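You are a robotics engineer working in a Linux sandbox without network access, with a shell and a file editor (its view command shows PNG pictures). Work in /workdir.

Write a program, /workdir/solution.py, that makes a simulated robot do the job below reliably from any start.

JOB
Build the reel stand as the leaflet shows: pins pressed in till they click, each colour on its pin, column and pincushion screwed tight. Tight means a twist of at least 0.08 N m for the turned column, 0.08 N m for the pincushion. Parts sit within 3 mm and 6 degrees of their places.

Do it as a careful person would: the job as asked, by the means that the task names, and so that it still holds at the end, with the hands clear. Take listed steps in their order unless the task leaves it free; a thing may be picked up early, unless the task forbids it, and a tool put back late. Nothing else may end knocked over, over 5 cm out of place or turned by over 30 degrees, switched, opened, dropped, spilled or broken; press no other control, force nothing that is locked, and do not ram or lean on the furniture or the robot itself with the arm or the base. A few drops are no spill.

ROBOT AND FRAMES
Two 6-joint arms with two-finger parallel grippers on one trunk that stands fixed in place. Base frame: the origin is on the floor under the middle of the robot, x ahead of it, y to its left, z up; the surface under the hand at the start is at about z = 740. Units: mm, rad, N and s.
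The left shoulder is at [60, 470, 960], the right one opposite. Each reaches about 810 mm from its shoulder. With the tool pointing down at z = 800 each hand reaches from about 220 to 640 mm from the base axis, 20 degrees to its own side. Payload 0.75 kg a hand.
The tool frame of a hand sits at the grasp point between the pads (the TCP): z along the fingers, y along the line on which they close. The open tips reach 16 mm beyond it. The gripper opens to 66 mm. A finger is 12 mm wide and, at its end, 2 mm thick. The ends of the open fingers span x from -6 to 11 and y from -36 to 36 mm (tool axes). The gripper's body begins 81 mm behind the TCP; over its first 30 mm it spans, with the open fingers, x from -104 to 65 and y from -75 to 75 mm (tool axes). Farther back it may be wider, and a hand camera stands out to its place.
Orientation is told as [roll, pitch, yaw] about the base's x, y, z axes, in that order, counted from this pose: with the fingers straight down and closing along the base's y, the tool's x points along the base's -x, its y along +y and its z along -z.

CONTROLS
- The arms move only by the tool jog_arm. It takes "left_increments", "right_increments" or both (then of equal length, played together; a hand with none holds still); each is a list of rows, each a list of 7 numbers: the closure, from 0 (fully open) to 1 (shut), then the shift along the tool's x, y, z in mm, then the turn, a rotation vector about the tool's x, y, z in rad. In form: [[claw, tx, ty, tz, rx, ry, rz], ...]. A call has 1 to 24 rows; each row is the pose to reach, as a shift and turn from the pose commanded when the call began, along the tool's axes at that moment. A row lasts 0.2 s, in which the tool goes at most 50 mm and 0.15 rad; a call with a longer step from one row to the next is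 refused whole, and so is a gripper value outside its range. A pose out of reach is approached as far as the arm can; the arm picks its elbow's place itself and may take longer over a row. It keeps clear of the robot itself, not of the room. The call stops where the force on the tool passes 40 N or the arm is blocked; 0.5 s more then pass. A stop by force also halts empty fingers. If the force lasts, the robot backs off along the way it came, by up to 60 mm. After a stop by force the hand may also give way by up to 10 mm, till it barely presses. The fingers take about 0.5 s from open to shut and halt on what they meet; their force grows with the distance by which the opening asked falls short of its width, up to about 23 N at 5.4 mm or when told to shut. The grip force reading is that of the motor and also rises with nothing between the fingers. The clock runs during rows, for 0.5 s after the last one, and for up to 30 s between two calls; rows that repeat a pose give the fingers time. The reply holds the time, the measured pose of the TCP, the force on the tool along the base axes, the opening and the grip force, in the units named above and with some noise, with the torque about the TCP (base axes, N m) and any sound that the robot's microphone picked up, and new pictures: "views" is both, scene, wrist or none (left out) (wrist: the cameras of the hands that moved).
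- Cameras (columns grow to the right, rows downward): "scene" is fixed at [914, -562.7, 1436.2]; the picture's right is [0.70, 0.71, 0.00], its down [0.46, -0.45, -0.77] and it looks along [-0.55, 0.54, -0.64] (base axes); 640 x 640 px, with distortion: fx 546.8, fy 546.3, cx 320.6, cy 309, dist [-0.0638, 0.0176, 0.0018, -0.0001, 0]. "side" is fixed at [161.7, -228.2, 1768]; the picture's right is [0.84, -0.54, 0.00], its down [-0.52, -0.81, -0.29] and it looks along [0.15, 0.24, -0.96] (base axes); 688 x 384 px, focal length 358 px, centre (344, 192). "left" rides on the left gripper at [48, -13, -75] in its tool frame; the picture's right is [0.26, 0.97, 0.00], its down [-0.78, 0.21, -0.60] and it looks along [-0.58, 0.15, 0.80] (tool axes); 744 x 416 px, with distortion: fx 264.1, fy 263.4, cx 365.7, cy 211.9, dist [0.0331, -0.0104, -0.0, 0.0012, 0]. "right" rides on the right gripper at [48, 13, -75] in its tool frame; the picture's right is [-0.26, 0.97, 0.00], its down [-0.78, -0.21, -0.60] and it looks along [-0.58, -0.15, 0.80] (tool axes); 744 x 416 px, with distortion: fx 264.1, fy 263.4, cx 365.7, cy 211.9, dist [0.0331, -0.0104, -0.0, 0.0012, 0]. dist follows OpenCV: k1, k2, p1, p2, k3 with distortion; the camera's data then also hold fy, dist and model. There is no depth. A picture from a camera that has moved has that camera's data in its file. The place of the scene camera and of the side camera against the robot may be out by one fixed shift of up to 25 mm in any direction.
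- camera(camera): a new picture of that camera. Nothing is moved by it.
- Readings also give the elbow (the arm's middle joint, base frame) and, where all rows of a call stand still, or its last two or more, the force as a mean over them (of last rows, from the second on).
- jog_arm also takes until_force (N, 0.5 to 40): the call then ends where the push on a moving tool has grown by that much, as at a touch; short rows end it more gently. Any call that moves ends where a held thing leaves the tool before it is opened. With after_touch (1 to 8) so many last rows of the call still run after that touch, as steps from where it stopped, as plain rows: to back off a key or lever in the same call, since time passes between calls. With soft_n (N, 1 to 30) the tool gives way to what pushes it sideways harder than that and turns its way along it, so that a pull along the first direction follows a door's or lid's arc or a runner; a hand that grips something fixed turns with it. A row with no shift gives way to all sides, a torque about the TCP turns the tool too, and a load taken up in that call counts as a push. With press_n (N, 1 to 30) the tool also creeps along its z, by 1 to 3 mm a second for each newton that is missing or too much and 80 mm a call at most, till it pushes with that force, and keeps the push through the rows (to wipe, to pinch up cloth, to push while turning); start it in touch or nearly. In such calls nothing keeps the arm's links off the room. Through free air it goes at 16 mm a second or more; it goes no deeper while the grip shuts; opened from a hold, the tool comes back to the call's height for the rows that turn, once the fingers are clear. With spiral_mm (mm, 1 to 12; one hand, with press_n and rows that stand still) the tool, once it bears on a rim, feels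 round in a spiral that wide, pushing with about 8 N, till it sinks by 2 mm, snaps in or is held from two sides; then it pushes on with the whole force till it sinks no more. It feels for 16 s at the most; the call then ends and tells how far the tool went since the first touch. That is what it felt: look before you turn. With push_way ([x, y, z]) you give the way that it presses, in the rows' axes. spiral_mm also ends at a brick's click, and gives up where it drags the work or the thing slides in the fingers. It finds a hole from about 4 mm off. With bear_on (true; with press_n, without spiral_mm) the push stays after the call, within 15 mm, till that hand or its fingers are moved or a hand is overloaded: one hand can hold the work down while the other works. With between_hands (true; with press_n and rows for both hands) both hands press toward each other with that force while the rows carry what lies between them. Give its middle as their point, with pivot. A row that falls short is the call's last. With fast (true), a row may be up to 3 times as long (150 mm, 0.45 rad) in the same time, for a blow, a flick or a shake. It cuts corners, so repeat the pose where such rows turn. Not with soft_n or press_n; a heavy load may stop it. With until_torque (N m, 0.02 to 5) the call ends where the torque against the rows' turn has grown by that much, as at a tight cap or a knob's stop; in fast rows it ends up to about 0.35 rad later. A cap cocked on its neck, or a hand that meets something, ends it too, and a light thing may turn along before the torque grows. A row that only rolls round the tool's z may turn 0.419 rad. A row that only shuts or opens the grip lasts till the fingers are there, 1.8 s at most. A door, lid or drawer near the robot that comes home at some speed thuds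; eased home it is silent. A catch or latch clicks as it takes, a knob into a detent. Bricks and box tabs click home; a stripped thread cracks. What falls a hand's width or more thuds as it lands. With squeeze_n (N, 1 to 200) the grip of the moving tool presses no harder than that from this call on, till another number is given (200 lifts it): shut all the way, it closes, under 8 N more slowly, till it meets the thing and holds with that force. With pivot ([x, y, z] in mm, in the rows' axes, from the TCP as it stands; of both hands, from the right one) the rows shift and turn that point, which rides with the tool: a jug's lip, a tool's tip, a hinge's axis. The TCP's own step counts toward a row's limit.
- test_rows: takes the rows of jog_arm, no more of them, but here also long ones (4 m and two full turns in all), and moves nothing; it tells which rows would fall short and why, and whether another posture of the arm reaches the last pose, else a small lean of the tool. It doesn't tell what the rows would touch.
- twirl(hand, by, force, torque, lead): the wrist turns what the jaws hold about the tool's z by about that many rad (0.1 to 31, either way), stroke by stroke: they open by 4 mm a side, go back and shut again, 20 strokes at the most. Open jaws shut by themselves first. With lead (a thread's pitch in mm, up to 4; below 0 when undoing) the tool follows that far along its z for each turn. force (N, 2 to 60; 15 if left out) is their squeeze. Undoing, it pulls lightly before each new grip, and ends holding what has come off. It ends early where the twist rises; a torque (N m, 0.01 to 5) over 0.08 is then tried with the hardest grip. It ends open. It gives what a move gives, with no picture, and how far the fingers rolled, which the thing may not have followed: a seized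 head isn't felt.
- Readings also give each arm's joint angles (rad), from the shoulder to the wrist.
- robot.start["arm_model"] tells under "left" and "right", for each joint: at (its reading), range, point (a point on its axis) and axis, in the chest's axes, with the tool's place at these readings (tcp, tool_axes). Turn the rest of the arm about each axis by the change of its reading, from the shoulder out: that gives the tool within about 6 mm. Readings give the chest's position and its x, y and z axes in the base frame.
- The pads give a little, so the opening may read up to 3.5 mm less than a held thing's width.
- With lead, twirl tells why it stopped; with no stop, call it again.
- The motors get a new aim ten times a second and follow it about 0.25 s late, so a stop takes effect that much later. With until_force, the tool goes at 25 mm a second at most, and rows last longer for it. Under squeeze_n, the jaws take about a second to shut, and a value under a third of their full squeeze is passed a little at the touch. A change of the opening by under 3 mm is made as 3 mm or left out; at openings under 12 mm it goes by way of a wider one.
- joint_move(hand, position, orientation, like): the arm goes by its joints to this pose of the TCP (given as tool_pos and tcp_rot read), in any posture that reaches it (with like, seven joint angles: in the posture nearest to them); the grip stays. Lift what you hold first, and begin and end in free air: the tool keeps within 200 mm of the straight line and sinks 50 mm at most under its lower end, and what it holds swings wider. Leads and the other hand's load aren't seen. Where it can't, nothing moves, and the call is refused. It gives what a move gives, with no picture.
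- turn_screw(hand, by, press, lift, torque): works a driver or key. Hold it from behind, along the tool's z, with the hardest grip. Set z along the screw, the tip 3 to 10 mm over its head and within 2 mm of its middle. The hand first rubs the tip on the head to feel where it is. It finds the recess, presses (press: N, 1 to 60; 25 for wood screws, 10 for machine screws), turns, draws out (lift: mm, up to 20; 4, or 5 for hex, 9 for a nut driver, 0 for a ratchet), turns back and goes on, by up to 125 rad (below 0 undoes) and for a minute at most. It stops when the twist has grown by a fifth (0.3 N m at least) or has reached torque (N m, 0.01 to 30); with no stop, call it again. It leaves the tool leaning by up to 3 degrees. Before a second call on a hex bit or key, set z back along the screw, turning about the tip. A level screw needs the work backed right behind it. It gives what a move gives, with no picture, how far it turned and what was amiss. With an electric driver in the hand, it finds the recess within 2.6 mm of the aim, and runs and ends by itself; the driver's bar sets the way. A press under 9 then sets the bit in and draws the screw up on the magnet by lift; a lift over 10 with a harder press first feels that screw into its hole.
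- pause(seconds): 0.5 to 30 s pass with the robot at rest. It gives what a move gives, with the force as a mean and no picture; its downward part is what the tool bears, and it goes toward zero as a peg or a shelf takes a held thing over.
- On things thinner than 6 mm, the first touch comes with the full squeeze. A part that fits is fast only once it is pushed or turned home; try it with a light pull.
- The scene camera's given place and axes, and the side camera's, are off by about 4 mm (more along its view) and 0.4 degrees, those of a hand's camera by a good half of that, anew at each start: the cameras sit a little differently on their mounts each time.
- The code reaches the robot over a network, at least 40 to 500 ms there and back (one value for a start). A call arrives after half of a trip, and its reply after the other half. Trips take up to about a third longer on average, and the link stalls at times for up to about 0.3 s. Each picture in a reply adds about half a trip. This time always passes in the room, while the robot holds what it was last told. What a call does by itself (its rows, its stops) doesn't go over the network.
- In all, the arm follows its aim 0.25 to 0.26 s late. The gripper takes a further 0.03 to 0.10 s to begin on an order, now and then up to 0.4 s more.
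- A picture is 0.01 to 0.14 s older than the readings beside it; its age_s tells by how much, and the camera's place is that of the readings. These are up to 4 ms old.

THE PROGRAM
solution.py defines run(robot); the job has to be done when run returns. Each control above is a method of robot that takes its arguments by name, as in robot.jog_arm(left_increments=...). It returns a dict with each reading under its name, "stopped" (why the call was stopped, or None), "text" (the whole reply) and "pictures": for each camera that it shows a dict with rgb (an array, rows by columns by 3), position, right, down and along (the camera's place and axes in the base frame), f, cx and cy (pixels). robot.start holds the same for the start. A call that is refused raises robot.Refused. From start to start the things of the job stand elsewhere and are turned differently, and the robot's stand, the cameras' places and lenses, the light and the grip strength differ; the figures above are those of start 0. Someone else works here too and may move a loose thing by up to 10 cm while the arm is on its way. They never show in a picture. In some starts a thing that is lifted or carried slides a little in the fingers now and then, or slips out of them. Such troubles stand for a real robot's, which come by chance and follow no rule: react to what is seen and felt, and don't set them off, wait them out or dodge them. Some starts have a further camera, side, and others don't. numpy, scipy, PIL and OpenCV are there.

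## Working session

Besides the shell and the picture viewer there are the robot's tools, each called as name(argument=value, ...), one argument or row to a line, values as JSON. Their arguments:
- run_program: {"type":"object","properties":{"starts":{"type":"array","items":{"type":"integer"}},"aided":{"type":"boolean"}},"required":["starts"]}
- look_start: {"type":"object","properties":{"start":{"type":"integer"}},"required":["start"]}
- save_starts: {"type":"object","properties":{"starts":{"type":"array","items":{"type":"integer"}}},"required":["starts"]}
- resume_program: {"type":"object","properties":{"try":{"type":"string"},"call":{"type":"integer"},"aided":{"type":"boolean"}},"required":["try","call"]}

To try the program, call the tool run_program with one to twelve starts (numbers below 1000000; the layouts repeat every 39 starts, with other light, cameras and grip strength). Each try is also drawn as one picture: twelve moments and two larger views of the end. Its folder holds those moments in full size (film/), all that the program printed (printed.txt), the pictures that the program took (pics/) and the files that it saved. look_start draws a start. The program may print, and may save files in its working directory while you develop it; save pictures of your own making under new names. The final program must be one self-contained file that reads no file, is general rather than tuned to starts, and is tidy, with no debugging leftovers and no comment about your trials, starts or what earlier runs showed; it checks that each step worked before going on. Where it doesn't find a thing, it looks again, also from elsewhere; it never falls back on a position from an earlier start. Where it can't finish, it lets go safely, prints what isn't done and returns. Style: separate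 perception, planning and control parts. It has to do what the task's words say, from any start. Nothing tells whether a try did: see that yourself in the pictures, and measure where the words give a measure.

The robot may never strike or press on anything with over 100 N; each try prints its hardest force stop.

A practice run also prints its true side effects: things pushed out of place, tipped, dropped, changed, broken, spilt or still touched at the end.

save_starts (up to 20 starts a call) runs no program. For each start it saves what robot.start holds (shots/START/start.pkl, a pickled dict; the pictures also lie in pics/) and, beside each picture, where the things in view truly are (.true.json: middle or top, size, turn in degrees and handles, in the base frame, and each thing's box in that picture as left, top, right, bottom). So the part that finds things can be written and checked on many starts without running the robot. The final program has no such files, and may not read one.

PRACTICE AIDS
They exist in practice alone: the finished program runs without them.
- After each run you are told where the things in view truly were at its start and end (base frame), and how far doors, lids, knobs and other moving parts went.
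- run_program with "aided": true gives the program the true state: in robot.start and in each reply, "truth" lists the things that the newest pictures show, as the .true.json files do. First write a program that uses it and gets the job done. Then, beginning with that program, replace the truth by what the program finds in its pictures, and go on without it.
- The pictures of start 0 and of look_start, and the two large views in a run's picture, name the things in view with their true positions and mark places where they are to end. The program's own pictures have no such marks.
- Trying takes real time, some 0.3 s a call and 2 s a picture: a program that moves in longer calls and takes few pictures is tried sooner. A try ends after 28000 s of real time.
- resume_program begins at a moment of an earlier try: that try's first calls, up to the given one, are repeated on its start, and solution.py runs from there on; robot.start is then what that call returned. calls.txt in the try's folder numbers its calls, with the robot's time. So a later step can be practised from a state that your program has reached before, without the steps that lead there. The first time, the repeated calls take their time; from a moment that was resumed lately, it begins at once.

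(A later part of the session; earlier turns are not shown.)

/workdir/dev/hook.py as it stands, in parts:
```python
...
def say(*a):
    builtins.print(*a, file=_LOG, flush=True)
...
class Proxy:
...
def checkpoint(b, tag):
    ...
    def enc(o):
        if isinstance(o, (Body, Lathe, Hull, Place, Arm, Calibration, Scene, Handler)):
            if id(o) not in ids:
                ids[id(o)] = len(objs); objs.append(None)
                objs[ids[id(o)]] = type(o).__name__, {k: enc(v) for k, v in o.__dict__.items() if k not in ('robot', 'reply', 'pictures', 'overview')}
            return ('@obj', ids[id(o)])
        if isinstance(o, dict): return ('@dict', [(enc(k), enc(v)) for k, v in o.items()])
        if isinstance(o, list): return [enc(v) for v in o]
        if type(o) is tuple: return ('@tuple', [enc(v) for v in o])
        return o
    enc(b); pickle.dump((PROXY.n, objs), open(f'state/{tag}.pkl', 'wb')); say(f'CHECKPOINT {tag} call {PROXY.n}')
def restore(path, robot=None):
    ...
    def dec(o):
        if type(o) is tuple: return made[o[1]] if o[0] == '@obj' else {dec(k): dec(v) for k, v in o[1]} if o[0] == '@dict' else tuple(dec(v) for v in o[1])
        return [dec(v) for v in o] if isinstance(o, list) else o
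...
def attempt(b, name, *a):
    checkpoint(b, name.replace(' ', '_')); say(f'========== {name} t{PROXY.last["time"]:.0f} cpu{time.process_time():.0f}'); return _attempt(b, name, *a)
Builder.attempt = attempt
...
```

run_program(
  starts=[4,21,8,39,64,47,59],
  aided=true,
)

```text
start 4: the program ran to its end; ended at 653 s after 268 calls; force stops 0; side effects: none; picture: runs/016_start4/film.png
truly, at the start (base frame, mm): large reel middle [404.0, 144.0, 767.0], turned -42.0 degrees; large reel middle [323.0, 125.0, 764.0], turned 46.0 degrees; large reel middle [349.0, -140.0, 767.0], turned 164.0 degrees; large reel middle [380.0, 205.0, 767.0], turned -59.0 degrees; small reel middle [483.0, -307.0, 760.0], turned 1.0 degrees; small reel middle [348.0, -317.0, 760.0], turned 159.0 degrees; small reel middle [458.0, -250.0, 760.0], turned 167.0 degrees; upper tier middle [371.0, -432.0, 765.0], turned 88.0 degrees; silver thimble middle [513.0, -241.0, 757.0], turned 142.0 degrees; reel pin middle [593.0, 225.0, 774.0], turned -90.0 degrees; reel pin middle [593.0, 170.0, 774.0], turned -90.0 degrees; reel pin middle [593.0, 115.0, 774.0], turned -90.0 degrees; reel pin middle [593.0, 60.0, 774.0], turned -90.0 degrees; turned column middle [598.0, -230.0, 807.0], turned -90.0 degrees; pincushion middle [409.0, -54.0, 766.0], turned -146.0 degrees; stand parts board middle [498.0, -90.0, 749.0], turned -90.0 degrees
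truly, at the end (base frame, mm): large reel middle [404.0, 144.0, 767.0], turned -42.0 degrees; large reel middle [323.0, 125.0, 764.0], turned 46.0 degrees; large reel middle [349.0, -140.0, 767.0], turned 164.0 degrees; large reel middle [589.0, -46.0, 793.0], turned -41.0 degrees; small reel middle [483.0, -307.0, 760.0], turned 1.0 degrees; small reel middle [348.0, -317.0, 760.0], turned 159.0 degrees; small reel middle [458.0, -250.0, 760.0], turned 167.0 degrees; upper tier middle [371.0, -432.0, 765.0], turned 88.0 degrees; silver thimble middle [513.0, -241.0, 757.0], turned 142.0 degrees; reel pin middle [499.0, -136.0, 791.0], turned -115.0 degrees; reel pin middle [589.0, -46.0, 790.0], turned -89.0 degrees; reel pin middle [589.0, -136.0, 791.0], turned 170.0 degrees; reel pin middle [499.0, -46.0, 790.0], turned -116.0 degrees; turned column middle [598.0, -230.0, 807.0], turned -90.0 degrees; pincushion middle [409.0, -54.0, 766.0], turned -146.0 degrees; stand foot middle [544.0, -91.0, 760.0], turned -90.0 degrees
green reel: the green reel is not where it was
n _attempt(b, name, *a)
    ~~~~~~~~~~^^^^^^^^^^^^^^^^^^^^^^^^^^^
  File "solution.py", line 2045, in checkpoint
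    enc(b); pickle.dump((PROXY.n, objs), open(f'state/{tag}.pkl', 'wb')); say(f'CHECKPOINT {tag} call {PROXY.n}')
            ~~~~~~~~~~~^^^^^^^^^^^^^^^^^^^^^^^^^^^^^^^^^^^^^^^^^^^^^^^^^
_pickle.PicklingError: Can't pickle <class '<run_path>.Part'>: import of module '<run_path>' failed

start 21: the program ran to its end; ended at 444 s after 171 calls; force stops 0; side effects: none; picture: runs/016_start21/film.png
truly, at the start (base frame, mm): large reel middle [447.0, 9.0, 767.0], turned 92.0 degrees; large reel middle [220.0, 101.0, 764.0], turned 105.0 degrees; large reel middle [352.0, 7.0, 767.0], turned 96.0 degrees; large reel middle [280.0, 29.0, 767.0], turned 154.0 degrees; small reel middle [350.0, -530.0, 760.0], turned -70.0 degrees; small reel middle [303.0, -446.0, 760.0], turned -74.0 degrees; small reel middle [358.0, -338.0, 760.0], turned -52.0 degrees; upper tier middle [485.0, -420.0, 765.0], turned -104.0 degrees; silver thimble middle [295.0, -343.0, 757.0], turned 2.0 degrees; reel pin middle [493.0, 125.0, 774.0], turned -90.0 degrees; reel pin middle [493.0, 70.0, 774.0], turned -90.0 degrees; reel pin middle [493.0, 15.0, 774.0], turned -90.0 degrees; reel pin middle [493.0, -40.0, 774.0], turned -90.0 degrees; turned column middle [498.0, -330.0, 807.0], turned -90.0 degrees; pincushion middle [317.0, -97.0, 766.0], turned 136.0 degrees; stand parts board middle [398.0, -190.0, 749.0], turned -90.0 degrees
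truly, at the end (base frame, mm): large reel middle [447.0, 9.0, 767.0], turned 92.0 degrees; large reel middle [220.0, 101.0, 764.0], turned 105.0 degrees; large reel middle [352.0, 7.0, 767.0], turned 96.0 degrees; large reel middle [488.0, -145.0, 793.0], turned 122.0 degrees; small reel middle [350.0, -530.0, 760.0], turned -70.0 degrees; small reel middle [303.0, -446.0, 760.0], turned -74.0 degrees; small reel middle [358.0, -338.0, 760.0], turned -52.0 degrees; upper tier middle [485.0, -420.0, 765.0], turned -104.0 degrees; silver thimble middle [295.0, -343.0, 757.0], turned 2.0 degrees; reel pin middle [399.0, -145.0, 791.0], turned -178.0 degrees; reel pin middle [399.0, -235.0, 791.0], turned 152.0 degrees; reel pin middle [489.0, -145.0, 791.0], turned -102.0 degrees; reel pin middle [489.0, -235.0, 791.0], turned -105.0 degrees; turned column middle [498.0, -330.0, 807.0], turned -90.0 degrees; pincushion middle [317.0, -97.0, 766.0], turned 136.0 degrees; stand foot middle [444.0, -190.0, 760.0], turned -90.0 degrees
n _attempt(b, name, *a)
    ~~~~~~~~~~^^^^^^^^^^^^^^^^^^^^^^^^^^^
  File "solution.py", line 2045, in checkpoint
    enc(b); pickle.dump((PROXY.n, objs), open(f'state/{tag}.pkl', 'wb')); say(f'CHECKPOINT {tag} call {PROXY.n}')
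            ~~~~~~~~~~~^^^^^^^^^^^^^^^^^^^^^^^^^^^^^^^^^^^^^^^^^^^^^^^^^
_pickle.PicklingError: Can't pickle <class '<run_path>.Part'>: import of module '<run_path>' failed

start 8: the program ran to its end; ended at 392 s after 162 calls; force stops 0; side effects: none; picture: runs/016_start8/film.png
truly, at the start (base frame, mm): large reel middle [387.0, 357.0, 767.0], turned -14.0 degrees; large reel middle [294.0, 277.0, 767.0], turned 149.0 degrees; large reel middle [291.0, 4.0, 767.0], turned -113.0 degrees; large reel middle [494.0, 350.0, 767.0], turned 146.0 degrees; small reel middle [297.0, -263.0, 760.0], turned 143.0 degrees; small reel middle [333.0, -210.0, 760.0], turned 119.0 degrees; small reel middle [268.0, -192.0, 751.0], turned -74.0 degrees; upper tier middle [582.0, -314.0, 765.0], turned 117.0 degrees; silver thimble middle [499.0, -171.0, 757.0], turned 20.0 degrees; reel pin middle [543.0, 325.0, 774.0], turned -90.0 degrees; reel pin middle [543.0, 270.0, 774.0], turned -90.0 degrees; reel pin middle [543.0, 215.0, 774.0], turned -90.0 degrees; reel pin middle [543.0, 160.0, 774.0], turned -90.0 degrees; turned column middle [548.0, -130.0, 807.0], turned -90.0 degrees; pincushion middle [372.0, 161.0, 766.0], turned -84.0 degrees; stand parts board middle [448.0, 10.0, 749.0], turned -90.0 degrees
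truly, at the end (base frame, mm): large reel middle [387.0, 357.0, 767.0], turned -14.0 degrees; large reel middle [294.0, 277.0, 767.0], turned 149.0 degrees; large reel middle [291.0, 4.0, 767.0], turned -113.0 degrees; large reel middle [538.0, 54.0, 793.0], turned -143.0 degrees; small reel middle [297.0, -263.0, 760.0], turned 143.0 degrees; small reel middle [333.0, -210.0, 760.0], turned 119.0 degrees; small reel middle [268.0, -192.0, 751.0], turned -74.0 degrees; upper tier middle [582.0, -314.0, 765.0], turned 117.0 degrees; silver thimble middle [499.0, -171.0, 757.0], turned 20.0 degrees; reel pin middle [448.0, 55.0, 791.0], turned -124.0 degrees; reel pin middle [448.0, -35.0, 791.0], turned -75.0 degrees; reel pin middle [538.0, 55.0, 790.0], turned -104.0 degrees; reel pin middle [538.0, -35.0, 791.0], turned -46.0 degrees; turned column middle [548.0, -130.0, 807.0], turned -90.0 degrees; pincushion middle [372.0, 161.0, 766.0], turned -84.0 degrees; stand foot middle [493.0, 10.0, 760.0], turned -90.0 degrees
green reel: the green reel is not where it was
n _attempt(b, name, *a)
    ~~~~~~~~~~^^^^^^^^^^^^^^^^^^^^^^^^^^^
  File "solution.py", line 2045, in checkpoint
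    enc(b); pickle.dump((PROXY.n, objs), open(f'state/{tag}.pkl', 'wb')); say(f'CHECKPOINT {tag} call {PROXY.n}')
            ~~~~~~~~~~~^^^^^^^^^^^^^^^^^^^^^^^^^^^^^^^^^^^^^^^^^^^^^^^^^
_pickle.PicklingError: Can't pickle <class '<run_path>.Part'>: import of module '<run_path>' failed

start 39: the program ran to its end; ended at 264 s after 70 calls; force stops 0; side effects: none; picture: runs/016_start39/film.png
truly, at the start (base frame, mm): large reel middle [309.0, 161.0, 767.0], turned 120.0 degrees; large reel middle [301.0, 302.0, 765.0], turned -172.0 degrees; large reel middle [395.0, 175.0, 767.0], turned 174.0 degrees; large reel middle [507.0, 265.0, 767.0], turned 70.0 degrees; small reel middle [306.0, -334.0, 760.0], turned -174.0 degrees; small reel middle [438.0, -345.0, 760.0], turned 123.0 degrees; small reel middle [324.0, -229.0, 760.0], turned 71.0 degrees; upper tier middle [326.0, -454.0, 765.0], turned -4.0 degrees; silver thimble middle [506.0, -259.0, 757.0], turned 94.0 degrees; reel pin middle [543.0, 225.0, 774.0], turned -90.0 degrees; reel pin middle [543.0, 170.0, 774.0], turned -90.0 degrees; reel pin middle [543.0, 115.0, 774.0], turned -90.0 degrees; reel pin middle [543.0, 60.0, 774.0], turned -90.0 degrees; turned column middle [548.0, -230.0, 807.0], turned -90.0 degrees; pincushion middle [344.0, -21.0, 766.0], turned 93.0 degrees; stand parts board middle [448.0, -90.0, 749.0], turned -90.0 degrees
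truly, at the end (base frame, mm): large reel middle [309.0, 161.0, 767.0], turned 120.0 degrees; large reel middle [301.0, 302.0, 765.0], turned -172.0 degrees; large reel middle [395.0, 175.0, 767.0], turned 174.0 degrees; large reel middle [507.0, 265.0, 767.0], turned 70.0 degrees; small reel middle [438.0, -345.0, 760.0], turned 123.0 degrees; small reel middle [324.0, -229.0, 760.0], turned 71.0 degrees; upper tier middle [326.0, -454.0, 765.0], turned -4.0 degrees; silver thimble middle [506.0, -259.0, 757.0], turned 94.0 degrees; reel pin middle [543.0, 225.0, 774.0], turned -90.0 degrees; reel pin middle [543.0, 170.0, 774.0], turned -90.0 degrees; reel pin middle [543.0, 115.0, 774.0], turned -90.0 degrees; reel pin middle [543.0, 60.0, 774.0], turned -90.0 degrees; turned column middle [492.0, -91.0, 824.0], turned 30.0 degrees; pincushion middle [344.0, -21.0, 766.0], turned 93.0 degrees; stand foot middle [492.0, -91.0, 760.0], turned -90.0 degrees; stand parts board middle [448.0, -90.0, 749.0], turned -90.0 degrees
n _attempt(b, name, *a)
    ~~~~~~~~~~^^^^^^^^^^^^^^^^^^^^^^^^^^^
  File "solution.py", line 2045, in checkpoint
    enc(b); pickle.dump((PROXY.n, objs), open(f'state/{tag}.pkl', 'wb')); say(f'CHECKPOINT {tag} call {PROXY.n}')
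            ~~~~~~~~~~~^^^^^^^^^^^^^^^^^^^^^^^^^^^^^^^^^^^^^^^^^^^^^^^^^
_pickle.PicklingError: Can't pickle <class '<run_path>.Part'>: import of module '<run_path>' failed

start 64: the program ran to its end; ended at 312 s after 90 calls; force stops 0; side effects: none; picture: runs/016_start64/film.png
truly, at the start (base frame, mm): large reel middle [354.0, 283.0, 767.0], turned 155.0 degrees; large reel middle [463.0, 279.0, 767.0], turned -151.0 degrees; large reel middle [479.0, 114.0, 767.0], turned -95.0 degrees; large reel middle [540.0, 256.0, 767.0], turned 123.0 degrees; small reel middle [368.0, -374.0, 760.0], turned -136.0 degrees; small reel middle [361.0, -290.0, 760.0], turned 163.0 degrees; small reel middle [525.0, -229.0, 760.0], turned -85.0 degrees; upper tier middle [525.0, -361.0, 765.0], turned 123.0 degrees; silver thimble middle [377.0, -74.0, 757.0], turned -41.0 degrees; reel pin middle [593.0, 225.0, 774.0], turned -90.0 degrees; reel pin middle [593.0, 170.0, 774.0], turned -90.0 degrees; reel pin middle [593.0, 115.0, 774.0], turned -90.0 degrees; reel pin middle [593.0, 60.0, 774.0], turned -90.0 degrees; turned column middle [598.0, -230.0, 807.0], turned -90.0 degrees; pincushion middle [407.0, 71.0, 766.0], turned 71.0 degrees; stand parts board middle [498.0, -90.0, 749.0], turned -90.0 degrees
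truly, at the end (base frame, mm): large reel middle [354.0, 283.0, 767.0], turned 155.0 degrees; large reel middle [463.0, 279.0, 767.0], turned -151.0 degrees; large reel middle [479.0, 114.0, 767.0], turned -95.0 degrees; large reel middle [540.0, 256.0, 767.0], turned 123.0 degrees; small reel middle [368.0, -374.0, 760.0], turned -137.0 degrees; small reel middle [361.0, -290.0, 760.0], turned 163.0 degrees; small reel middle [525.0, -229.0, 760.0], turned -85.0 degrees; upper tier middle [525.0, -361.0, 765.0], turned 122.0 degrees; silver thimble middle [377.0, -74.0, 757.0], turned -41.0 degrees; reel pin middle [593.0, 225.0, 774.0], turned -90.0 degrees; reel pin middle [593.0, 170.0, 774.0], turned -90.0 degrees; reel pin middle [593.0, 115.0, 774.0], turned -90.0 degrees; reel pin middle [593.0, 60.0, 774.0], turned -90.0 degrees; turned column middle [542.0, -91.0, 824.0], turned -30.0 degrees; pincushion middle [407.0, 71.0, 766.0], turned 71.0 degrees; stand foot middle [542.0, -91.0, 760.0], turned -90.0 degrees
n _attempt(b, name, *a)
    ~~~~~~~~~~^^^^^^^^^^^^^^^^^^^^^^^^^^^
  File "solution.py", line 2045, in checkpoint
    enc(b); pickle.dump((PROXY.n, objs), open(f'state/{tag}.pkl', 'wb')); say(f'CHECKPOINT {tag} call {PROXY.n}')
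            ~~~~~~~~~~~^^^^^^^^^^^^^^^^^^^^^^^^^^^^^^^^^^^^^^^^^^^^^^^^^
_pickle.PicklingError: Can't pickle <class '<run_path>.Part'>: import of module '<run_path>' failed

start 47: the program ran to its end; ended at 357 s after 105 calls; force stops 0; side effects: none; picture: runs/016_start47/film.png
truly, at the start (base frame, mm): large reel middle [387.0, 357.0, 767.0], turned -14.0 degrees; large reel middle [294.0, 277.0, 767.0], turned 149.0 degrees; large reel middle [291.0, 4.0, 767.0], turned -113.0 degrees; large reel middle [494.0, 350.0, 767.0], turned 146.0 degrees; small reel middle [297.0, -263.0, 760.0], turned 143.0 degrees; small reel middle [333.0, -210.0, 760.0], turned 119.0 degrees; small reel middle [268.0, -192.0, 751.0], turned -74.0 degrees; upper tier middle [582.0, -314.0, 765.0], turned 117.0 degrees; silver thimble middle [499.0, -171.0, 757.0], turned 20.0 degrees; reel pin middle [543.0, 325.0, 774.0], turned -90.0 degrees; reel pin middle [543.0, 270.0, 774.0], turned -90.0 degrees; reel pin middle [543.0, 215.0, 774.0], turned -90.0 degrees; reel pin middle [543.0, 160.0, 774.0], turned -90.0 degrees; turned column middle [548.0, -130.0, 807.0], turned -90.0 degrees; pincushion middle [372.0, 161.0, 766.0], turned -84.0 degrees; stand parts board middle [448.0, 10.0, 749.0], turned -90.0 degrees
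truly, at the end (base frame, mm): large reel middle [387.0, 357.0, 767.0], turned -14.0 degrees; large reel middle [294.0, 277.0, 767.0], turned 149.0 degrees; large reel middle [291.0, 4.0, 767.0], turned -113.0 degrees; large reel middle [494.0, 350.0, 767.0], turned 146.0 degrees; small reel middle [297.0, -263.0, 760.0], turned 143.0 degrees; small reel middle [333.0, -210.0, 760.0], turned 119.0 degrees; small reel middle [268.0, -192.0, 751.0], turned -74.0 degrees; upper tier middle [582.0, -314.0, 765.0], turned 117.0 degrees; silver thimble middle [499.0, -171.0, 757.0], turned 20.0 degrees; reel pin middle [543.0, 325.0, 774.0], turned -90.0 degrees; reel pin middle [543.0, 270.0, 774.0], turned -90.0 degrees; reel pin middle [543.0, 215.0, 774.0], turned -90.0 degrees; reel pin middle [543.0, 160.0, 774.0], turned -90.0 degrees; turned column middle [493.0, 10.0, 824.0], turned -76.0 degrees; pincushion middle [372.0, 161.0, 766.0], turned -84.0 degrees; stand foot middle [493.0, 10.0, 760.0], turned -90.0 degrees
n _attempt(b, name, *a)
    ~~~~~~~~~~^^^^^^^^^^^^^^^^^^^^^^^^^^^
  File "solution.py", line 2045, in checkpoint
    enc(b); pickle.dump((PROXY.n, objs), open(f'state/{tag}.pkl', 'wb')); say(f'CHECKPOINT {tag} call {PROXY.n}')
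            ~~~~~~~~~~~^^^^^^^^^^^^^^^^^^^^^^^^^^^^^^^^^^^^^^^^^^^^^^^^^
_pickle.PicklingError: Can't pickle <class '<run_path>.Part'>: import of module '<run_path>' failed

start 59: the program ran to its end; ended at 278 s after 78 calls; force stops 0; side effects: none; picture: runs/016_start59/film.png
truly, at the start (base frame, mm): large reel middle [278.0, 105.0, 767.0], turned 43.0 degrees; large reel middle [373.0, 128.0, 767.0], turned -141.0 degrees; large reel middle [276.0, -151.0, 767.0], turned 121.0 degrees; large reel middle [326.0, 197.0, 767.0], turned 70.0 degrees; small reel middle [423.0, -374.0, 760.0], turned -28.0 degrees; small reel middle [350.0, -439.0, 760.0], turned -11.0 degrees; small reel middle [281.0, -228.0, 760.0], turned -128.0 degrees; upper tier middle [488.0, -495.0, 765.0], turned 9.0 degrees; silver thimble middle [451.0, 1.0, 757.0], turned -43.0 degrees; reel pin middle [493.0, 175.0, 774.0], turned -90.0 degrees; reel pin middle [493.0, 120.0, 774.0], turned -90.0 degrees; reel pin middle [493.0, 65.0, 774.0], turned -90.0 degrees; reel pin middle [493.0, 10.0, 774.0], turned -90.0 degrees; turned column middle [498.0, -280.0, 807.0], turned -90.0 degrees; pincushion middle [319.0, -63.0, 766.0], turned 88.0 degrees; stand parts board middle [398.0, -140.0, 749.0], turned -90.0 degrees
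truly, at the end (base frame, mm): large reel middle [278.0, 105.0, 767.0], turned 43.0 degrees; large reel middle [373.0, 128.0, 767.0], turned -141.0 degrees; large reel middle [276.0, -151.0, 767.0], turned 121.0 degrees; large reel middle [326.0, 197.0, 767.0], turned 70.0 degrees; small reel middle [423.0, -374.0, 760.0], turned -28.0 degrees; small reel middle [350.0, -439.0, 760.0], turned -11.0 degrees; small reel middle [281.0, -228.0, 760.0], turned -128.0 degrees; upper tier middle [488.0, -495.0, 765.0], turned 9.0 degrees; silver thimble middle [451.0, 1.0, 757.0], turned -43.0 degrees; reel pin middle [493.0, 175.0, 774.0], turned -90.0 degrees; reel pin middle [493.0, 120.0, 774.0], turned -90.0 degrees; reel pin middle [493.0, 65.0, 774.0], turned -90.0 degrees; reel pin middle [493.0, 10.0, 774.0], turned -90.0 degrees; turned column middle [442.0, -141.0, 824.0], turned 45.0 degrees; pincushion middle [319.0, -63.0, 766.0], turned 88.0 degrees; stand foot middle [442.0, -141.0, 760.0], turned -90.0 degrees
n _attempt(b, name, *a)
    ~~~~~~~~~~^^^^^^^^^^^^^^^^^^^^^^^^^^^
  File "solution.py", line 2045, in checkpoint
    enc(b); pickle.dump((PROXY.n, objs), open(f'state/{tag}.pkl', 'wb')); say(f'CHECKPOINT {tag} call {PROXY.n}')
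            ~~~~~~~~~~~^^^^^^^^^^^^^^^^^^^^^^^^^^^^^^^^^^^^^^^^^^^^^^^^^
_pickle.PicklingError: Can't pickle <class '<run_path>.Part'>: import of module '<run_path>' failed
```

```bash
cd /workdir; sort -k2 -n v/mon.txt | tail -2; awk '{print $3}' v/mon.txt | sort -n | tail -1; python - <<'P'
s=open('dev/hook.py').read()
s=s.replace("        if isinstance(o, list): return [enc(v) for v in o]\n","        if isinstance(o, list): return [enc(v) for v in o]\n        if isinstance(o, set): return ('@set', [enc(v) for v in o])\n")
s=s.replace("if o[0] == '@dict' else tuple(","if o[0] == '@dict' else {dec(v) for v in o[1]} if o[0] == '@set' else tuple(")
s=s.replace("""    checkpoint(b, name.replace(' ', '_')); say(f'====""","""    try: checkpoint(b, name.replace(' ', '_'))
    except Exception: say(traceback.format_exc())
    say(f'====""")
open('dev/hook.py','w').write(s)
P
cat > dev/brief.sh <<'P'
#!/bin/bash
# brief.sh RUN...: the main events
for r in "$@"; do echo "## $r"; grep -E "^=====|^PRINT|>> sink|>> plan_put|!!!|SEEDED|^END|^settle|Error" /workdir/runs/$r/dev.log | sed -E 's/ [0-9.]+s$//; s/ entry.*//; s/>> //' | tr '\n' ';' | sed 's/;=====*/\n=/g'; echo; done
P
chmod +x dev/brief.sh; dev/brief.sh 016_start{4,21,8,39,64,47,59} | cut -c1-420; grep -h "^support" runs/016*/dev.log | awk '{print $NF}' | sort -n | tr '\n' ' '
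```

```text
09:52:54 1275 2.58
09:53:09 1299 3.56
4.01
## 016_start4
SEEDED thimble (array([ -30., -151.,   11.]), 0, 142.0);SEEDED upper tier (array([-172., -342.,   19.]), 0, 88.0)
= pin for the blue reel t36 cpu25;plan_put cost 0.7 pitch 28 arc 0;sink pin 3 miss[1.09 0.18 9.35];sink pin 3 miss[ 0.92 -0.64  9.21];sink pin 3 miss[ 0.81 -0.4   1.82];plan_put cost 0.3 pitch 20 arc 0;sink pin 3 miss[ 0.69 -0.19  1.06];#72 jog_arm !!! None snap
= pin for the green reel t197 cpu31;plan_put cost 0.9 pitch 28 arc 0;sink pin 2 miss[ 0.45 -0.59 10.6 ];sink pin 2 miss[0.44 0.51 1.54];plan_put cost 0.6 pitch 29 arc 0;sink pin 2 miss[0.96 0.9  0.59];#128 jog_arm !!! None snap
= pin for the yellow reel t324 cpu36;plan_put cost 0.8 pitch 28 arc 0;sink pin 1 miss[0.35 0.25 9.71];sink pin 1 miss[ 0.55 -2.54 10.99];sink pin 1 miss[-0.05  0.17  1.65];plan_put cost 0.2 pitch 15 arc 0;sink pin 1 miss[ 0.26 -0.35  1.24];#185 jog_arm !!! None snap
= pin for the red reel t454 cpu42;plan_put cost 0.7 pitch 29 arc 0;sink pin 4 miss[0.34 0.17 6.41];sink pin 4 miss[ 0.14 -0.86 10.09];sink pin 4 miss[0.93 0.11 1.61];#229 jog_arm !!! None snap;#230 jog_arm !!! None pop;#231 jog_arm !!! None snap
= green reel t554 cpu45;settle green reel 0.82;plan_put cost 0.0 pitch 5 arc 0;sink green reel miss[-1.88  1.13 -0.52];settle green reel -0.48;PRINT green reel: the green reel is not where it was;settle green reel 0.81;plan_put cost 0.6 pitch 30 arc 0;#265 jog_arm !!! None pop;#266 jog_arm !!! None snap;sink green reel miss[ 0.07 -0.31 36.2 ];_pickle.PicklingError: Can't pickle <class '<run_path>.Part'>: import of mo
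## 016_start21
SEEDED thimble (array([-148., -153.,   11.]), 0, 2.0)
= pin for the blue reel t40 cpu23;plan_put cost 0.1 pitch 13 arc 0;sink pin 4 miss[ 0.88 -0.16  2.11];#35 jog_arm !!! None snap
= pin for the green reel t123 cpu28;plan_put cost 0.3 pitch 22 arc 0;sink pin 3 miss[0.79 0.05 1.1 ];#64 jog_arm !!! None snap
= pin for the yellow reel t191 cpu33;plan_put cost 0.7 pitch 33 arc 0;sink pin 2 miss[ 1.59  1.11 10.36];sink pin 2 miss[ 1.08  1.05 10.12];sink pin 2 miss[0.49 0.05 1.16];#105 jog_arm !!! None snap
= pin for the red reel t288 cpu37;plan_put cost 1.0 pitch 34 arc 0;sink pin 1 miss[-0.12  0.17  8.91];sink pin 1 miss[-0.29 -0.42  9.16];sink pin 1 miss[ 0.35 -0.11  1.3 ];#150 jog_arm !!! None snap
= green reel t399 cpu41;settle green reel 0.84;plan_put cost 0.0 pitch 5 arc 0;sink green reel miss[ 0.89 -0.26  0.6 ];_pickle.PicklingError: Can't pickle <class '<run_path>.Part'>: import of module '<run_path>' failed;END cpu 42.623700863 t 443.4;
## 016_start8
SEEDED thimble (array([   6., -181.,   11.]), 0, 20.0);SEEDED upper tier (array([  89., -324.,   19.]), 0, 117.0)
= pin for the blue reel t36 cpu24;plan_put cost 0.6 pitch 34 arc 0;sink pin 3 miss[ 0.96 -1.16  0.56];#40 jog_arm !!! None snap
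= pin for the green reel t128 cpu28;plan_put cost 0.3 pitch 14 arc 0;sink pin 4 miss[ 0.43 -1.16 10.91];sink pin 4 miss[0.37 0.75 2.11];#75 jog_arm !!! None snap
= pin for the yellow reel t201 cpu32;plan_put cost 0.2 pitch 19 arc 0;sink pin 2 miss[ 0.14 -0.53  1.87];#102 jog_arm !!! None snap
= pin for the red reel t264 cpu35;plan_put cost 0.0 pitch 5 arc 0;sink pin 1 miss[ 0.66 -0.6   1.28];#130 jog_arm !!! None snap
= green reel t323 cpu37;settle green reel -0.43;PRINT green reel: the green reel is not where it was;settle green reel 0.86;plan_put cost 0.2 pitch 20 arc 0;sink green reel miss[ 0.98 -1.5   0.2 ];_pickle.PicklingError: Can't pickle <class '<run_path>.Part'>: import of module '<run_path>' failed;END cpu 41.760556226 t 392.0;
## 016_start39
SEEDED thimble (array([  13., -169.,   11.]), 0, 94.0)
= column t38 cpu25;settle column 0.57;plan_put cost 1.2 pitch 0 arc 240;sink column miss[-0.13 -0.51  4.54];_pickle.PicklingError: Can't pickle <class '<run_path>.Part'>: import of module '<run_path>' failed;END cpu 28.796047286 t 263.5;
## 016_start64
SEEDED thimble (array([-166.,   16.,   11.]), 0, -41.0)
= column t38 cpu24;settle column 0.69;plan_put cost 1.9 pitch 20 arc 105;sink column miss[-0.39 -0.72  4.43];_pickle.PicklingError: Can't pickle <class '<run_path>.Part'>: import of module '<run_path>' failed;END cpu 30.434813935 t 312.0;
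## 016_start47
SEEDED thimble (array([   6., -181.,   11.]), 0, 20.0)
= column t41 cpu22;settle column 0.71;plan_put cost 2.4 pitch 30 arc 90;sink column miss[ 0.14 -0.15  4.08];_pickle.PicklingError: Can't pickle <class '<run_path>.Part'>: import of module '<run_path>' failed;END cpu 29.905958021 t 356.9;
## 016_start59
SEEDED thimble (array([  8., 141.,  11.]), 0, -43.0)
= column t39 cpu23;settle column 0.61;plan_put cost 0.8 pitch 5 arc 240;sink column miss[ 0.47 -2.05 12.5 ];sink column miss[-0.07 -0.32  5.13];_pickle.PicklingError: Can't pickle <class '<run_path>.Part'>: import of module '<run_path>' failed;END cpu 28.706585581 t 277.5;
0.69 0.8 0.8 0.8 0.8 0.8 0.8 0.8 0.8 0.8 0.8 0.8 0.8 0.8 0.8 0.8 0.8 0.8 0.8 0.8 0.8 0.8 0.8 0.8 0.8 0.8 0.8 0.8 0.8 0.8 0.8 0.8 0.8 0.8 0.8 0.8 0.8 0.8 0.8 0.8 0.8 0.8 0.8 0.8 0.8 0.8 0.8 0.8 0.8 0.8 0.8 0.8 0.8 0.8 0.8 0.8 0.8 0.8 0.8 0.8 0.8 0.8 0.8 0.8 0.8 0.8 0.8 0.8 0.8 0.8 0.8 0.8 0.8 0.8 0.8 0.8 0.8 0.8 0.8 0.8 0.8 0.8 0.8 0.8 
```

```bash
cd /workdir; awk '/========== green reel/,/^END/' runs/016_start8/dev.log | grep -v "^  " | cut -c1-190 | head -70
```

```text
========== green reel t323 cpu37
>> find green reel [  0.95 340.24  20.89] err[-0.   0.2 -0.1] tilt 0/0 yaw -0/146 0.0s
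>> plan green reel cost 2.4 left pitch 20 to [45.58 44.52 25.1 ] 0.5s
#133 t328 travel l err[-0.3 -0.6 -1.2] F[ 4 -2 -2] open47.7
#133 see l q0.95 n131 tool[-0.3 -0.2  0.2] base[ 0.5 -0.4]
settle green reel -0.43
PRINT green reel: the green reel is not where it was
Traceback (most recent call last):
<run_path>.Trouble: the green reel is not where it was

#135 t332 retreat l err[-1.9  1.3 -2. ] F[ 0  0 -2] open47.7
#137 t337 travel l err[ 0.5 -0.9  0.4] F[ 3 -2 -1] open65.7
#137 see l q1.00 n175 tool[-0.2 -0.  -0.3] base[ 0.5 -0.4]
#138 t341 travel l err[-0.7 -0.5 -1.1] F[-3  0  1] open65.7
#138 see l q0.87 n288 tool[-0.3  0.1  0.4] base[ 0.4 -0.5]
search green reel 0.69
>> find green reel [-63.11 264.53  20.83] err[-0.1 -0.5 -0.2] tilt 0/0 yaw -0/157 0.7s
>> find green reel [-63.11 264.53  20.83] err[-0.1 -0.5 -0.2] tilt 0/0 yaw -0/157 0.0s
>> plan green reel cost 2.5 left pitch 20 to [45.36 44.48 25.1 ] 0.5s
#139 t345 travel l err[ 0.7  2.1 -0.1] F[1 0 2] open47.7
#139 see l q0.90 n299 tool[ 0.  -0.4 -0.4] base[ 0.  -0.9]
settle green reel 0.86
#139 see l q0.94 n455 tool[0. 0. 0.] base[-0.  -1.1] | green reel q1.00 n156 d[-0.  -0.1 -0.2] [ 0.1 -0.   0.3] z-0.6 err[-0.1 -0.8 -0.6] tilt 0/0 yaw 0/157
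#140 t348 approach l err[2.5 0.4 1.4] F[0 1 2] open47.7
#140 see l q0.96 n508 tool[ 0.1 -0.1 -0.2] base[ 0.1 -1.2] | green reel q0.97 n231 d[0.1 0.1 0.2] [0.2 0.  0.4] z-0.4 err[-0.  -0.8 -0.4] tilt 1/0 yaw 1/157
#141 t351 approach l err[-1.9  1.9 -0.5] F[-3  1  2] open47.7
#141 see l q0.95 n496 tool[ 0.   0.2 -0.1] base[ 0.2 -1.2] | green reel q0.98 n226 d[-0. -0.  0.] [0.  0.  0.1] z-0.4 err[-0.  -0.9 -0.4] tilt 1/0 yaw 1/157
#142 t353 approach l err[-1.6  0.5 -1. ] F[-4  1  2] open47.7
#142 see l q0.96 n501 tool[-0.1  0.   0. ] base[ 0.2 -1.2] | green reel q0.99 n230 d[ 0. -0. -0.] [-0.  0.  0.] z-0.4 err[ 0.  -0.9 -0.4] tilt 0/0 yaw 1/157
#143 t355 approach l err[-0.9  0.4 -0.8] F[-2  1  1] open47.7
#143 see l q0.96 n505 tool[ 0.1 -0.2 -0. ] base[ 0.1 -1.3] | green reel q0.98 n232 d[-0.   0.1 -0. ] [ 0. -0. -0.] z-0.4 err[ 0.  -0.8 -0.4] tilt 1/0 yaw 1/157
#144 see l q0.96 n429 tool[-0.1 -0.   0.1] base[ 0.1 -1.4] | green reel q0.96 n189 d[-0.6  0.2  0.2] [-0.1  0.1  0.1] z-0.4 err[-0.  -0.6 -0.4] tilt 1/0 yaw -0/157
#145 t358 pick l err[-0.4  0.5 -2.2] F[ 0 -1 -2] open32.6
#146 t360 pick l err[-0.8  0.7 -2. ] F[ 0  0 -2] open32.6
#146 see l q0.96 n473 tool[0.2 0.2 0.2] base[ 0.1 -1.2] | green reel q0.95 n205 d[-0.3  0.   0.2] [-0.  -0.2  0. ] z39.7 err[ 0.3 -0.7 -0.3] tilt 1/0 yaw -0/157
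>> plan_put cost 0.2 pitch 20 arc 0 0.0s
#147 t365 travel l err[-2.1  1.6 -3.9] F[-6  5 -1] open32.6
#147 see l q0.77 n464 tool[ 0.2 -0.2  0.1] base[-0.  -0.2] | green reel q0.79 n198 d[ 0.3 -0.1 -0. ] [ 0.1  0.2 -0.1] z85.3 err[ 0.7 -0.4 -0.7] tilt 1/0 yaw 60/-143
#148 t367 approach l err[-0.7  2.7 -2.9] F[-2  1  0] open32.6
#148 see l q0.79 n468 tool[-0.   0.2 -0.3] base[ 0.  -0.1] | green reel q0.82 n195 d[ 0. -0. -0.] [ 0. -0. -0.] z73.1 err[ 1.  -0.1  0.1] tilt 0/0 yaw 60/-143
#149 t369 approach l err[ 2.1 -1.2  2.4] F[1 0 1] open32.6
#150 t371 approach l err[ 0.9 -0.3  1.4] F[1 0 1] open32.6
>> line_up miss[ 0.93 -0.35 52.54] offset[0. 0.] 0.2s
#151 t372 sink l err[-0.   0.2 -0.8] F[ 1 -1  2] open32.6
#152 t374 sink l err[ 0.3 -0.1  0.1] F[0 1 1] open32.6
#153 t376 sink l err[ 0.2  0.1 -0.6] F[ 2 -1  1] open32.6
#154 t378 sink l err[ 0.2 -0.  -0.8] F[ 2 -2  2] open32.6
#155 t380 sink l err[ 0.2 -0.2  0.6] F[0 0 1] open32.6
#156 t382 sink l err[ 0.1 -0.3  0.6] F[0 0 2] open32.6
#157 t384 sink l err[ 0.2 -0.2  0.9] F[ 0 -2  1] open32.6
#158 t385 sink l err[ 0.2 -0.3  1.8] F[ 1 -1  0] open32.6
#159 t387 sink l err[ 0.5 -0.8  1.9] F[0 1 4] open32.6
#160 t388 sink l err[ 0.8 -1.3  4.6] F[-2  2  5] open32.6
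>> sink green reel miss[ 0.98 -1.5   0.2 ] entry 48.1 0.1s
#162 t392 withdraw l err[-0.6 -1.7  0.3] F[ 5 -4 -1] open47.6
#162 see l q0.85 n397 tool[-0.3  0.   0.5] base[ 0.  -0.6] | green reel q0.94 n150 d[ 0.4 -0.7  1.1] [0.5 0.3 0. ] z26.2 err[0.3 0.2 0.2] tilt 1/0 yaw 60/-143
Traceback (most recent call last):
_pickle.PicklingError: Can't pickle <class '<run_path>.Part'>: import of module '<run_path>' failed

END cpu 41.760556226 t 392.0
```

```bash
cd /workdir; awk '/========== pin for the red/,/^END/' runs/016_start4/dev.log | grep -v "^  " | grep -vE ">> find|>> plan pin" | cut -c1-190 | sed -n '8,200p'
```

```text
support pin 4 0.8
#191 t470 approach l err[-0.4  0.2 -1.2] F[-6  6  1] open19.6
#191 see l q0.81 n236 tool[-0.2 -0.2 -0. ] base[ 0.7 -2. ]
support pin 4 0.8
#192 see l q0.85 n289 tool[ 0.  0. -0.] base[ 0.9 -1.4]
#193 t473 pick l err[ 2.3 -1.4  3.5] F[ 5 -5 -2] open4.6
#194 t476 pick l err[ 0.1  0.2 -1. ] F[ 0  0 -3] open4.6
#194 see l q0.84 n423 tool[-0.   0.1  0.2] base[ 0.5 -0.9] | pin 4 q0.96 n46 d[-0.6  0.1  0.4] [-0.2 -1.6  0.1] z50.2 err[-0.3 -0.1 -0.3] tilt 2/0 yaw 0/-90
>> plan_put cost 0.7 pitch 29 arc 0 0.0s
#195 t479 travel l err[-3.4 -0.3 -4.4] F[-6  8  1] open4.6
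#195 see l q0.77 n410 tool[0. 0. 0.] base[ 0.7 -1. ] | pin 4 q0.81 n26 d[-0.1  0.  -0.1] [-0.1  0.   0.1] z36.6 err[-0.1 -0.2  0.1] tilt 1/2 yaw -15/-105
#196 t481 approach l err[-1.5  1.2 -2. ] F[-2  3  2] open4.6
#196 see l q0.79 n383 tool[ 0.1 -0.1  0. ] base[ 0.7 -1.2] | pin 4 q0.73 n26 d[0. 0. 0.] [-0. -0.  0.] z25.9 err[-0.8  0.1  0.4] tilt 1/2 yaw -15/-105
#197 t483 approach l err[ 0.3 -2.1  2.5] F[2 0 1] open4.6
#198 t485 approach l err[-1.1  2.  -1.7] F[-2  4  2] open4.6
#199 t487 approach l err[-0.2  0.8 -2.5] F[-3  4  2] open4.6
>> line_up miss[-0.27  0.87  9.37] offset[0. 0.] 0.1s
#200 t489 sink l err[ 0.   0.4 -1.8] F[-4  4  1] open4.6
#201 t491 sink l err[0.4 0.2 0.5] F[-1  0  0] open4.6
>> sink pin 4 miss[0.34 0.17 6.41] entry 8.9 0.0s
#202 t493 put l err[-0.4  0.7 -0.4] F[-1  0 -2] open4.6
#202 see l q0.79 n424 tool[-0.3  0.   0. ] base[ 0.8 -1.1] | pin 4 q0.61 n28 d[0. 0. 0.] [ 0.1 -0.  -0. ] z40.5 err[0.  0.6 0. ] tilt 0/2 yaw -15/-105
#203 t495 approach l err[-0.5 -0.9  1.3] F[ 1 -1  1] open4.6
#203 see l q0.76 n404 tool[ 0.4 -0.2  0. ] base[ 0.7 -1.1] | pin 4 q0.74 n27 d[-0.1  0.  -0.1] [-0.  0.  0.] z29.3 err[-0.8  0.4 -0.2] tilt 0/1 yaw -15/-105
#204 t497 approach l err[-0.3 -0.6  1.1] F[0 1 2] open4.6
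#205 t500 approach l err[ 0.   2.  -1.8] F[-3  4  2] open4.6
#206 t502 approach l err[-0.2  0.4 -2.2] F[-5  7  1] open4.6
>> line_up miss[-0.73  0.39  9.74] offset[-0.4 -0.2] 0.1s
#207 t503 sink l err[ 0.5 -0.6  1.2] F[0 1 1] open4.6
>> sink pin 4 miss[ 0.14 -0.86 10.09] entry 8.9 0.0s
#208 t505 put l err[-0.9 -0.3 -0.4] F[ 1 -1 -3] open4.6
#208 see l q0.77 n421 tool[-0.3  0.3  0.2] base[ 0.8 -1.1] | pin 4 q0.61 n28 d[-0.   0.   0.1] [ 0.  -0.1 -0. ] z40.7 err[-0.6 -0.2  0.2] tilt 0/2 yaw -15/-105
#209 t507 approach l err[-1.  -0.9 -0.4] F[-1  1  1] open4.6
#209 see l q0.79 n390 tool[0.3 0.  0.2] base[ 0.8 -1.1] | pin 4 q0.82 n28 d[-0.1  0.  -0.1] [ 0.  0. -0.] z27.8 err[-0.6  0.4  0.3] tilt 0/2 yaw -15/-105
#210 t510 approach l err[ 0.   0.7 -0.6] F[-2  3  1] open4.6
#211 t512 approach l err[-0.7  0.6 -1.2] F[-1  2  1] open4.6
#212 t514 approach l err[0.5 0.4 0.5] F[0 1 1] open4.6
>> line_up miss[-0.12  0.68 12.41] offset[-0.6  0.4] 0.1s
#213 t516 sink l err[0.7 0.2 0.6] F[-2  3  2] open4.6
#214 t517 sink l err[0.7 0.2 0.5] F[-2  2  2] open4.6
#215 t519 sink l err[1.  0.2 0.5] F[0 2 1] open4.6
#216 t520 sink l err[1.1 0.1 1.9] F[-3  3  3] open4.6
#217 t522 sink l err[ 1.4 -0.2  4.7] F[-9 11  8] open4.6
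>> sink pin 4 miss[0.93 0.11 1.61] entry 8.9 0.0s
#219 t526 withdraw l err[ 1.7 -2.1  2.6] F[ 6 -6 -2] open19.6
#219 see l q0.81 n430 tool[-0.2 -0.2 -0.3] base[ 0.7 -1.2]
support pin 4 0.8
#221 t533 travel l err[ 1.  -0.1  0.1] F[ 2 -1  0] open19.6
#222 t538 travel r err[-2.   0.3 -1.7] F[-4 -5  0] open0.0
#222 see r q0.79 n362 tool[-0.3 -0.1 -0.2] base[ 0.8 -0.7]
support pin 4 0.8
#223 t540 approach r err[-1.3 -1.2 -1.4] F[-6 -4  3] open0.0
#224 t542 approach r err[ 0.3 -0.3  0. ] F[1 1 2] open0.0
#225 t544 press_home r err[ 0.8 -0.2  1.9] F[-1 -1  3] open0.0
#226 t546 press_home r err[1.9 0.9 4.7] F[0 0 5] open0.0
#229 jog_arm !!! None snap
#230 jog_arm !!! None pop
#231 jog_arm !!! None snap
#231 t554 press_home r err[0.9 0.2 2.7] F[-1 -1 -1] open0.0
#231 see r q0.79 n350 tool[-0.5 -0.1 -2.4] base[ 0.9 -0.8]
support pin 4 0.8
CHECKPOINT green_reel call 231
========== green reel t554 cpu45
>> plan green reel cost 4.9 left pitch 5 to [-100.  150.    0.] 0.7s
#232 t560 travel r err[ 0.6 -0.7  1. ] F[3 1 1] open0.0
#233 t563 travel l err[-1.7  1.3 -0.4] F[-2  2  1] open47.6
#233 see l q0.91 n316 tool[ 0.2  0.3 -0.1] base[ 0.8 -1.2]
settle green reel 0.82
#233 see l q0.93 n469 tool[ 0.1 -0.1  0.2] base[ 0.8 -1.4] | green reel q0.97 n150 d[ 0.1 -0.1 -0.1] [ 0.   0.1 -0. ] z-0.5 err[-0.2  0.  -0.5] tilt 0/0 yaw 0/-59
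#234 t566 approach l err[ 1.2 -0.4 -0.8] F[-1  2  1] open47.6
#234 see l q0.93 n478 tool[-0.4 -0.1  0. ] base[ 0.9 -1.7] | green reel q0.99 n196 d[ 0.   0.  -0.1] [-0.   0.1  0. ] z-0.6 err[-0.1  0.1 -0.6] tilt 0/0 yaw 0/-59
#235 see l q0.98 n365 tool[ 0.  -0.1 -0.1] base[ 0.9 -1.8] | green reel q0.97 n158 d[ 2.6  0.2 -0.3] [-0.1 -0.4  0.1] z-0.7 err[-0.5  0.4 -0.7] tilt 0/0 yaw -0/-69
#236 t570 pick l err[-0.9  0.9 -0.6] F[ 3 -2 -2] open30.5
#237 t572 pick l err[-2.4  1.9 -2.3] F[-1  0 -3] open30.5
#237 see l q0.97 n382 tool[0.2 0.2 0.1] base[ 0.9 -1.7] | green reel q0.95 n173 d[-0.1  0.   0.2] [0. 0. 0.] z39.0 err[ 0.3 -0.4 -1. ] tilt 0/0 yaw -0/-69
>> plan_put cost 0.0 pitch 5 arc 0 0.0s
#238 t576 travel l err[-1.4  3.6 -4.7] F[-4  5  0] open30.5
#238 see l q0.93 n387 tool[-0.1  0.1 -0.1] base[ 0.9 -1.6] | green reel q0.98 n173 d[ 0.1  0.  -0.2] [-0. -0. -0.] z11.4 err[ 0.3  0.  -0.6] tilt 1/0 yaw -0/-69
#239 t578 approach l err[-0.5 -0.1 -0.4] F[0 0 1] open30.5
#239 see l q0.89 n406 tool[ 0.3 -0.1 -0.1] base[ 0.8 -1.5] | green reel q0.99 n173 d[ 0. -0.  0.] [ 0.   0.1 -0. ] z2.5 err[-0.1 -0.2 -0.5] tilt 0/0 yaw -1/-69
>> line_up miss[-0.01 -0.18  2.46] offset[0. 0.] 0.1s
#240 t580 sink l err[-2.2  1.2 -0.5] F[-3  4  4] open30.5
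#241 t582 sink l err[-1.9  0.9  2.5] F[-5  5  7] open30.5
>> sink green reel miss[-1.88  1.13 -0.52] entry 0.0 0.0s
#243 t586 withdraw l err[-2.1  1.3 -3. ] F[ 0  0 -2] open47.5
>> plan green reel cost 2.9 right pitch 30 to [45.83 43.47 25.09] 0.4s
#244 t591 travel l err[-0.1  0.4 -0.8] F[3 0 0] open47.5
#246 t598 travel r err[-0.9 -1.5 -1.6] F[-3 -5  1] open47.9
#246 see r q0.82 n361 tool[-0.2 -0.4  2.2] base[ 0.8 -1.1]
settle green reel -0.48
PRINT green reel: the green reel is not where it was
Traceback (most recent call last):
<run_path>.Trouble: the green reel is not where it was

#248 t602 retreat r err[-0.4 -0.3 -0.3] F[ 3  5 -2] open47.9
#250 t606 travel r err[-0.1 -0.9 -2. ] F[-4 -5  0] open65.9
#250 see r q0.93 n434 tool[-0.7  0.4 -0.4] base[ 0.8 -0.8]
#252 t613 travel r err[-0.3 -0.3 -0.1] F[1 0 0] open65.9
#252 see r q0.86 n235 tool[-0.3  0.4  0.3] base[ 0.3 -1.8]
search green reel 0.69
>> plan green reel cost 3.0 right pitch 30 to [45.19 43.35 25.09] 0.5s
#254 t621 travel r err[1.9 0.3 1.3] F[ 0 -1  2] open47.9
#254 see r q0.93 n209 tool[-0.1 -0.   0.7] base[ 0.7 -1.4]
settle green reel 0.81
#254 see r q0.94 n382 tool[-0.1  0.1  0.1] base[ 0.9 -1.3] | green reel q0.95 n174 d[ 0.1  0.1 -0.2] [-0.   0.1 -0.2] z-0.6 err[ 0.3 -0.2 -0.6] tilt 0/0 yaw -0/-71
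#255 t624 approach r err[-2.2 -1.1 -1.5] F[-2 -4  1] open47.9
#255 see r q0.87 n411 tool[-0.1  0.2 -0.7] base[ 1.3 -1.2] | green reel q0.94 n237 d[-0.1 -0.   0.3] [ 0.1  0.2 -0.9] z-0.3 err[ 0.3 -0.2 -0.3] tilt 0/0 yaw -1/-71
#256 t627 approach r err[ 0.7 -1.8  0.2] F[-2 -4  2] open47.9
#256 see r q0.86 n422 tool[-0.2  0.  -0.2] base[ 1.  -1.4] | green reel q0.93 n244 d[ 0.   0.1 -0. ] [-0.  0. -0.] z-0.4 err[ 0.3 -0.1 -0.4] tilt 0/0 yaw -1/-71
#257 t629 approach r err[ 0.3  0.1 -0.3] F[-3 -5  1] open47.9
#257 see r q0.86 n414 tool[ 0.2 -0.2  0.1] base[ 0.8 -2. ] | green reel q0.93 n243 d[-0.1  0.2  0.1] [ 0.  0. -0.] z-0.3 err[ 0.2  0.  -0.3] tilt 1/0 yaw -1/-71
#258 see r q0.87 n299 tool[ 0.  -0.1  0. ] base[ 0.5 -1.7] | green reel q0.90 n191 d[-0.2 -0.   0.1] [-0.2 -0.2  0.1] z-0.2 err[-0.6  0.8 -0.2] tilt 0/0 yaw 0/-71
#259 t633 pick r err[-0.8 -0.8 -2.3] F[ 0  0 -3] open32.8
#260 t635 pick r err[0.  0.6 0.1] F[ 1  1 -2] open32.8
#260 see r q0.90 n400 tool[-0.2  0.2 -0.3] base[ 1.  -1.3] | green reel q0.90 n207 d[-0.2 -0.   0.2] [-0.  -0.2  0. ] z41.4 err[ 0.4  0.7 -0.6] tilt 0/0 yaw -0/-71
>> plan_put cost 0.6 pitch 30 arc 0 0.0s
#261 t639 travel r err[-1.5 -2.7 -3.4] F[-5 -4  0] open32.8
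#261 see r q0.93 n419 tool[1.  0.4 1.4] base[ 0.5 -0.9] | green reel q0.88 n183 d[ 0.2 -0.  -0.1] [ 0.1  0.2 -0.1] z87.2 err[1.  0.5 0.2] tilt 0/0 yaw 30/-41
#262 t641 approach r err[ 0.3 -1.1 -0.8] F[0 1 2] open32.8
#262 see r q0.92 n435 tool[-0.4 -0.3 -0.9] base[ 0.4 -0.8] | green reel q0.89 n185 d[ 0.  -0.  -0.1] [ 0. -0. -0.] z74.6 err[ 0.8  0.8 -0.4] tilt 0/0 yaw 30/-40
#263 t643 approach r err[-0.3  0.3  0.3] F[ 0 -1  1] open32.8
>> line_up miss[-0.36  0.05 51.38] offset[0. 0.] 0.1s
#264 t645 sink r err[-0.5 -0.1 -1.1] F[-2 -2  1] open32.8
#265 jog_arm !!! None pop
#265 t647 sink r err[-0.4 -0.3 -2.3] F[ 0 -1  0] open32.8
#266 jog_arm !!! None snap
#266 t649 sink r err[-0.  -0.2  0.1] F[2 1 2] open32.8
>> sink green reel miss[ 0.07 -0.31 36.2 ] entry 48.1 0.0s
#268 t653 withdraw r err[-0.6 -1.   0.3] F[ 6  5 -1] open47.8
#268 see r q0.97 n356 tool[-0.2 -0.1 -0. ] base[ 0.4 -0.7] | green reel q0.93 n145 d[ 0.4 -0.2  0.6] [-0.4  0.4 -0. ] z25.7 err[-0.4  0.4 -0.3] tilt 0/0 yaw 30/-41
Traceback (most recent call last):
_pickle.PicklingError: Can't pickle <class '<run_path>.Part'>: import of module '<run_path>' failed

END cpu 50.541474467 t 652.8
```

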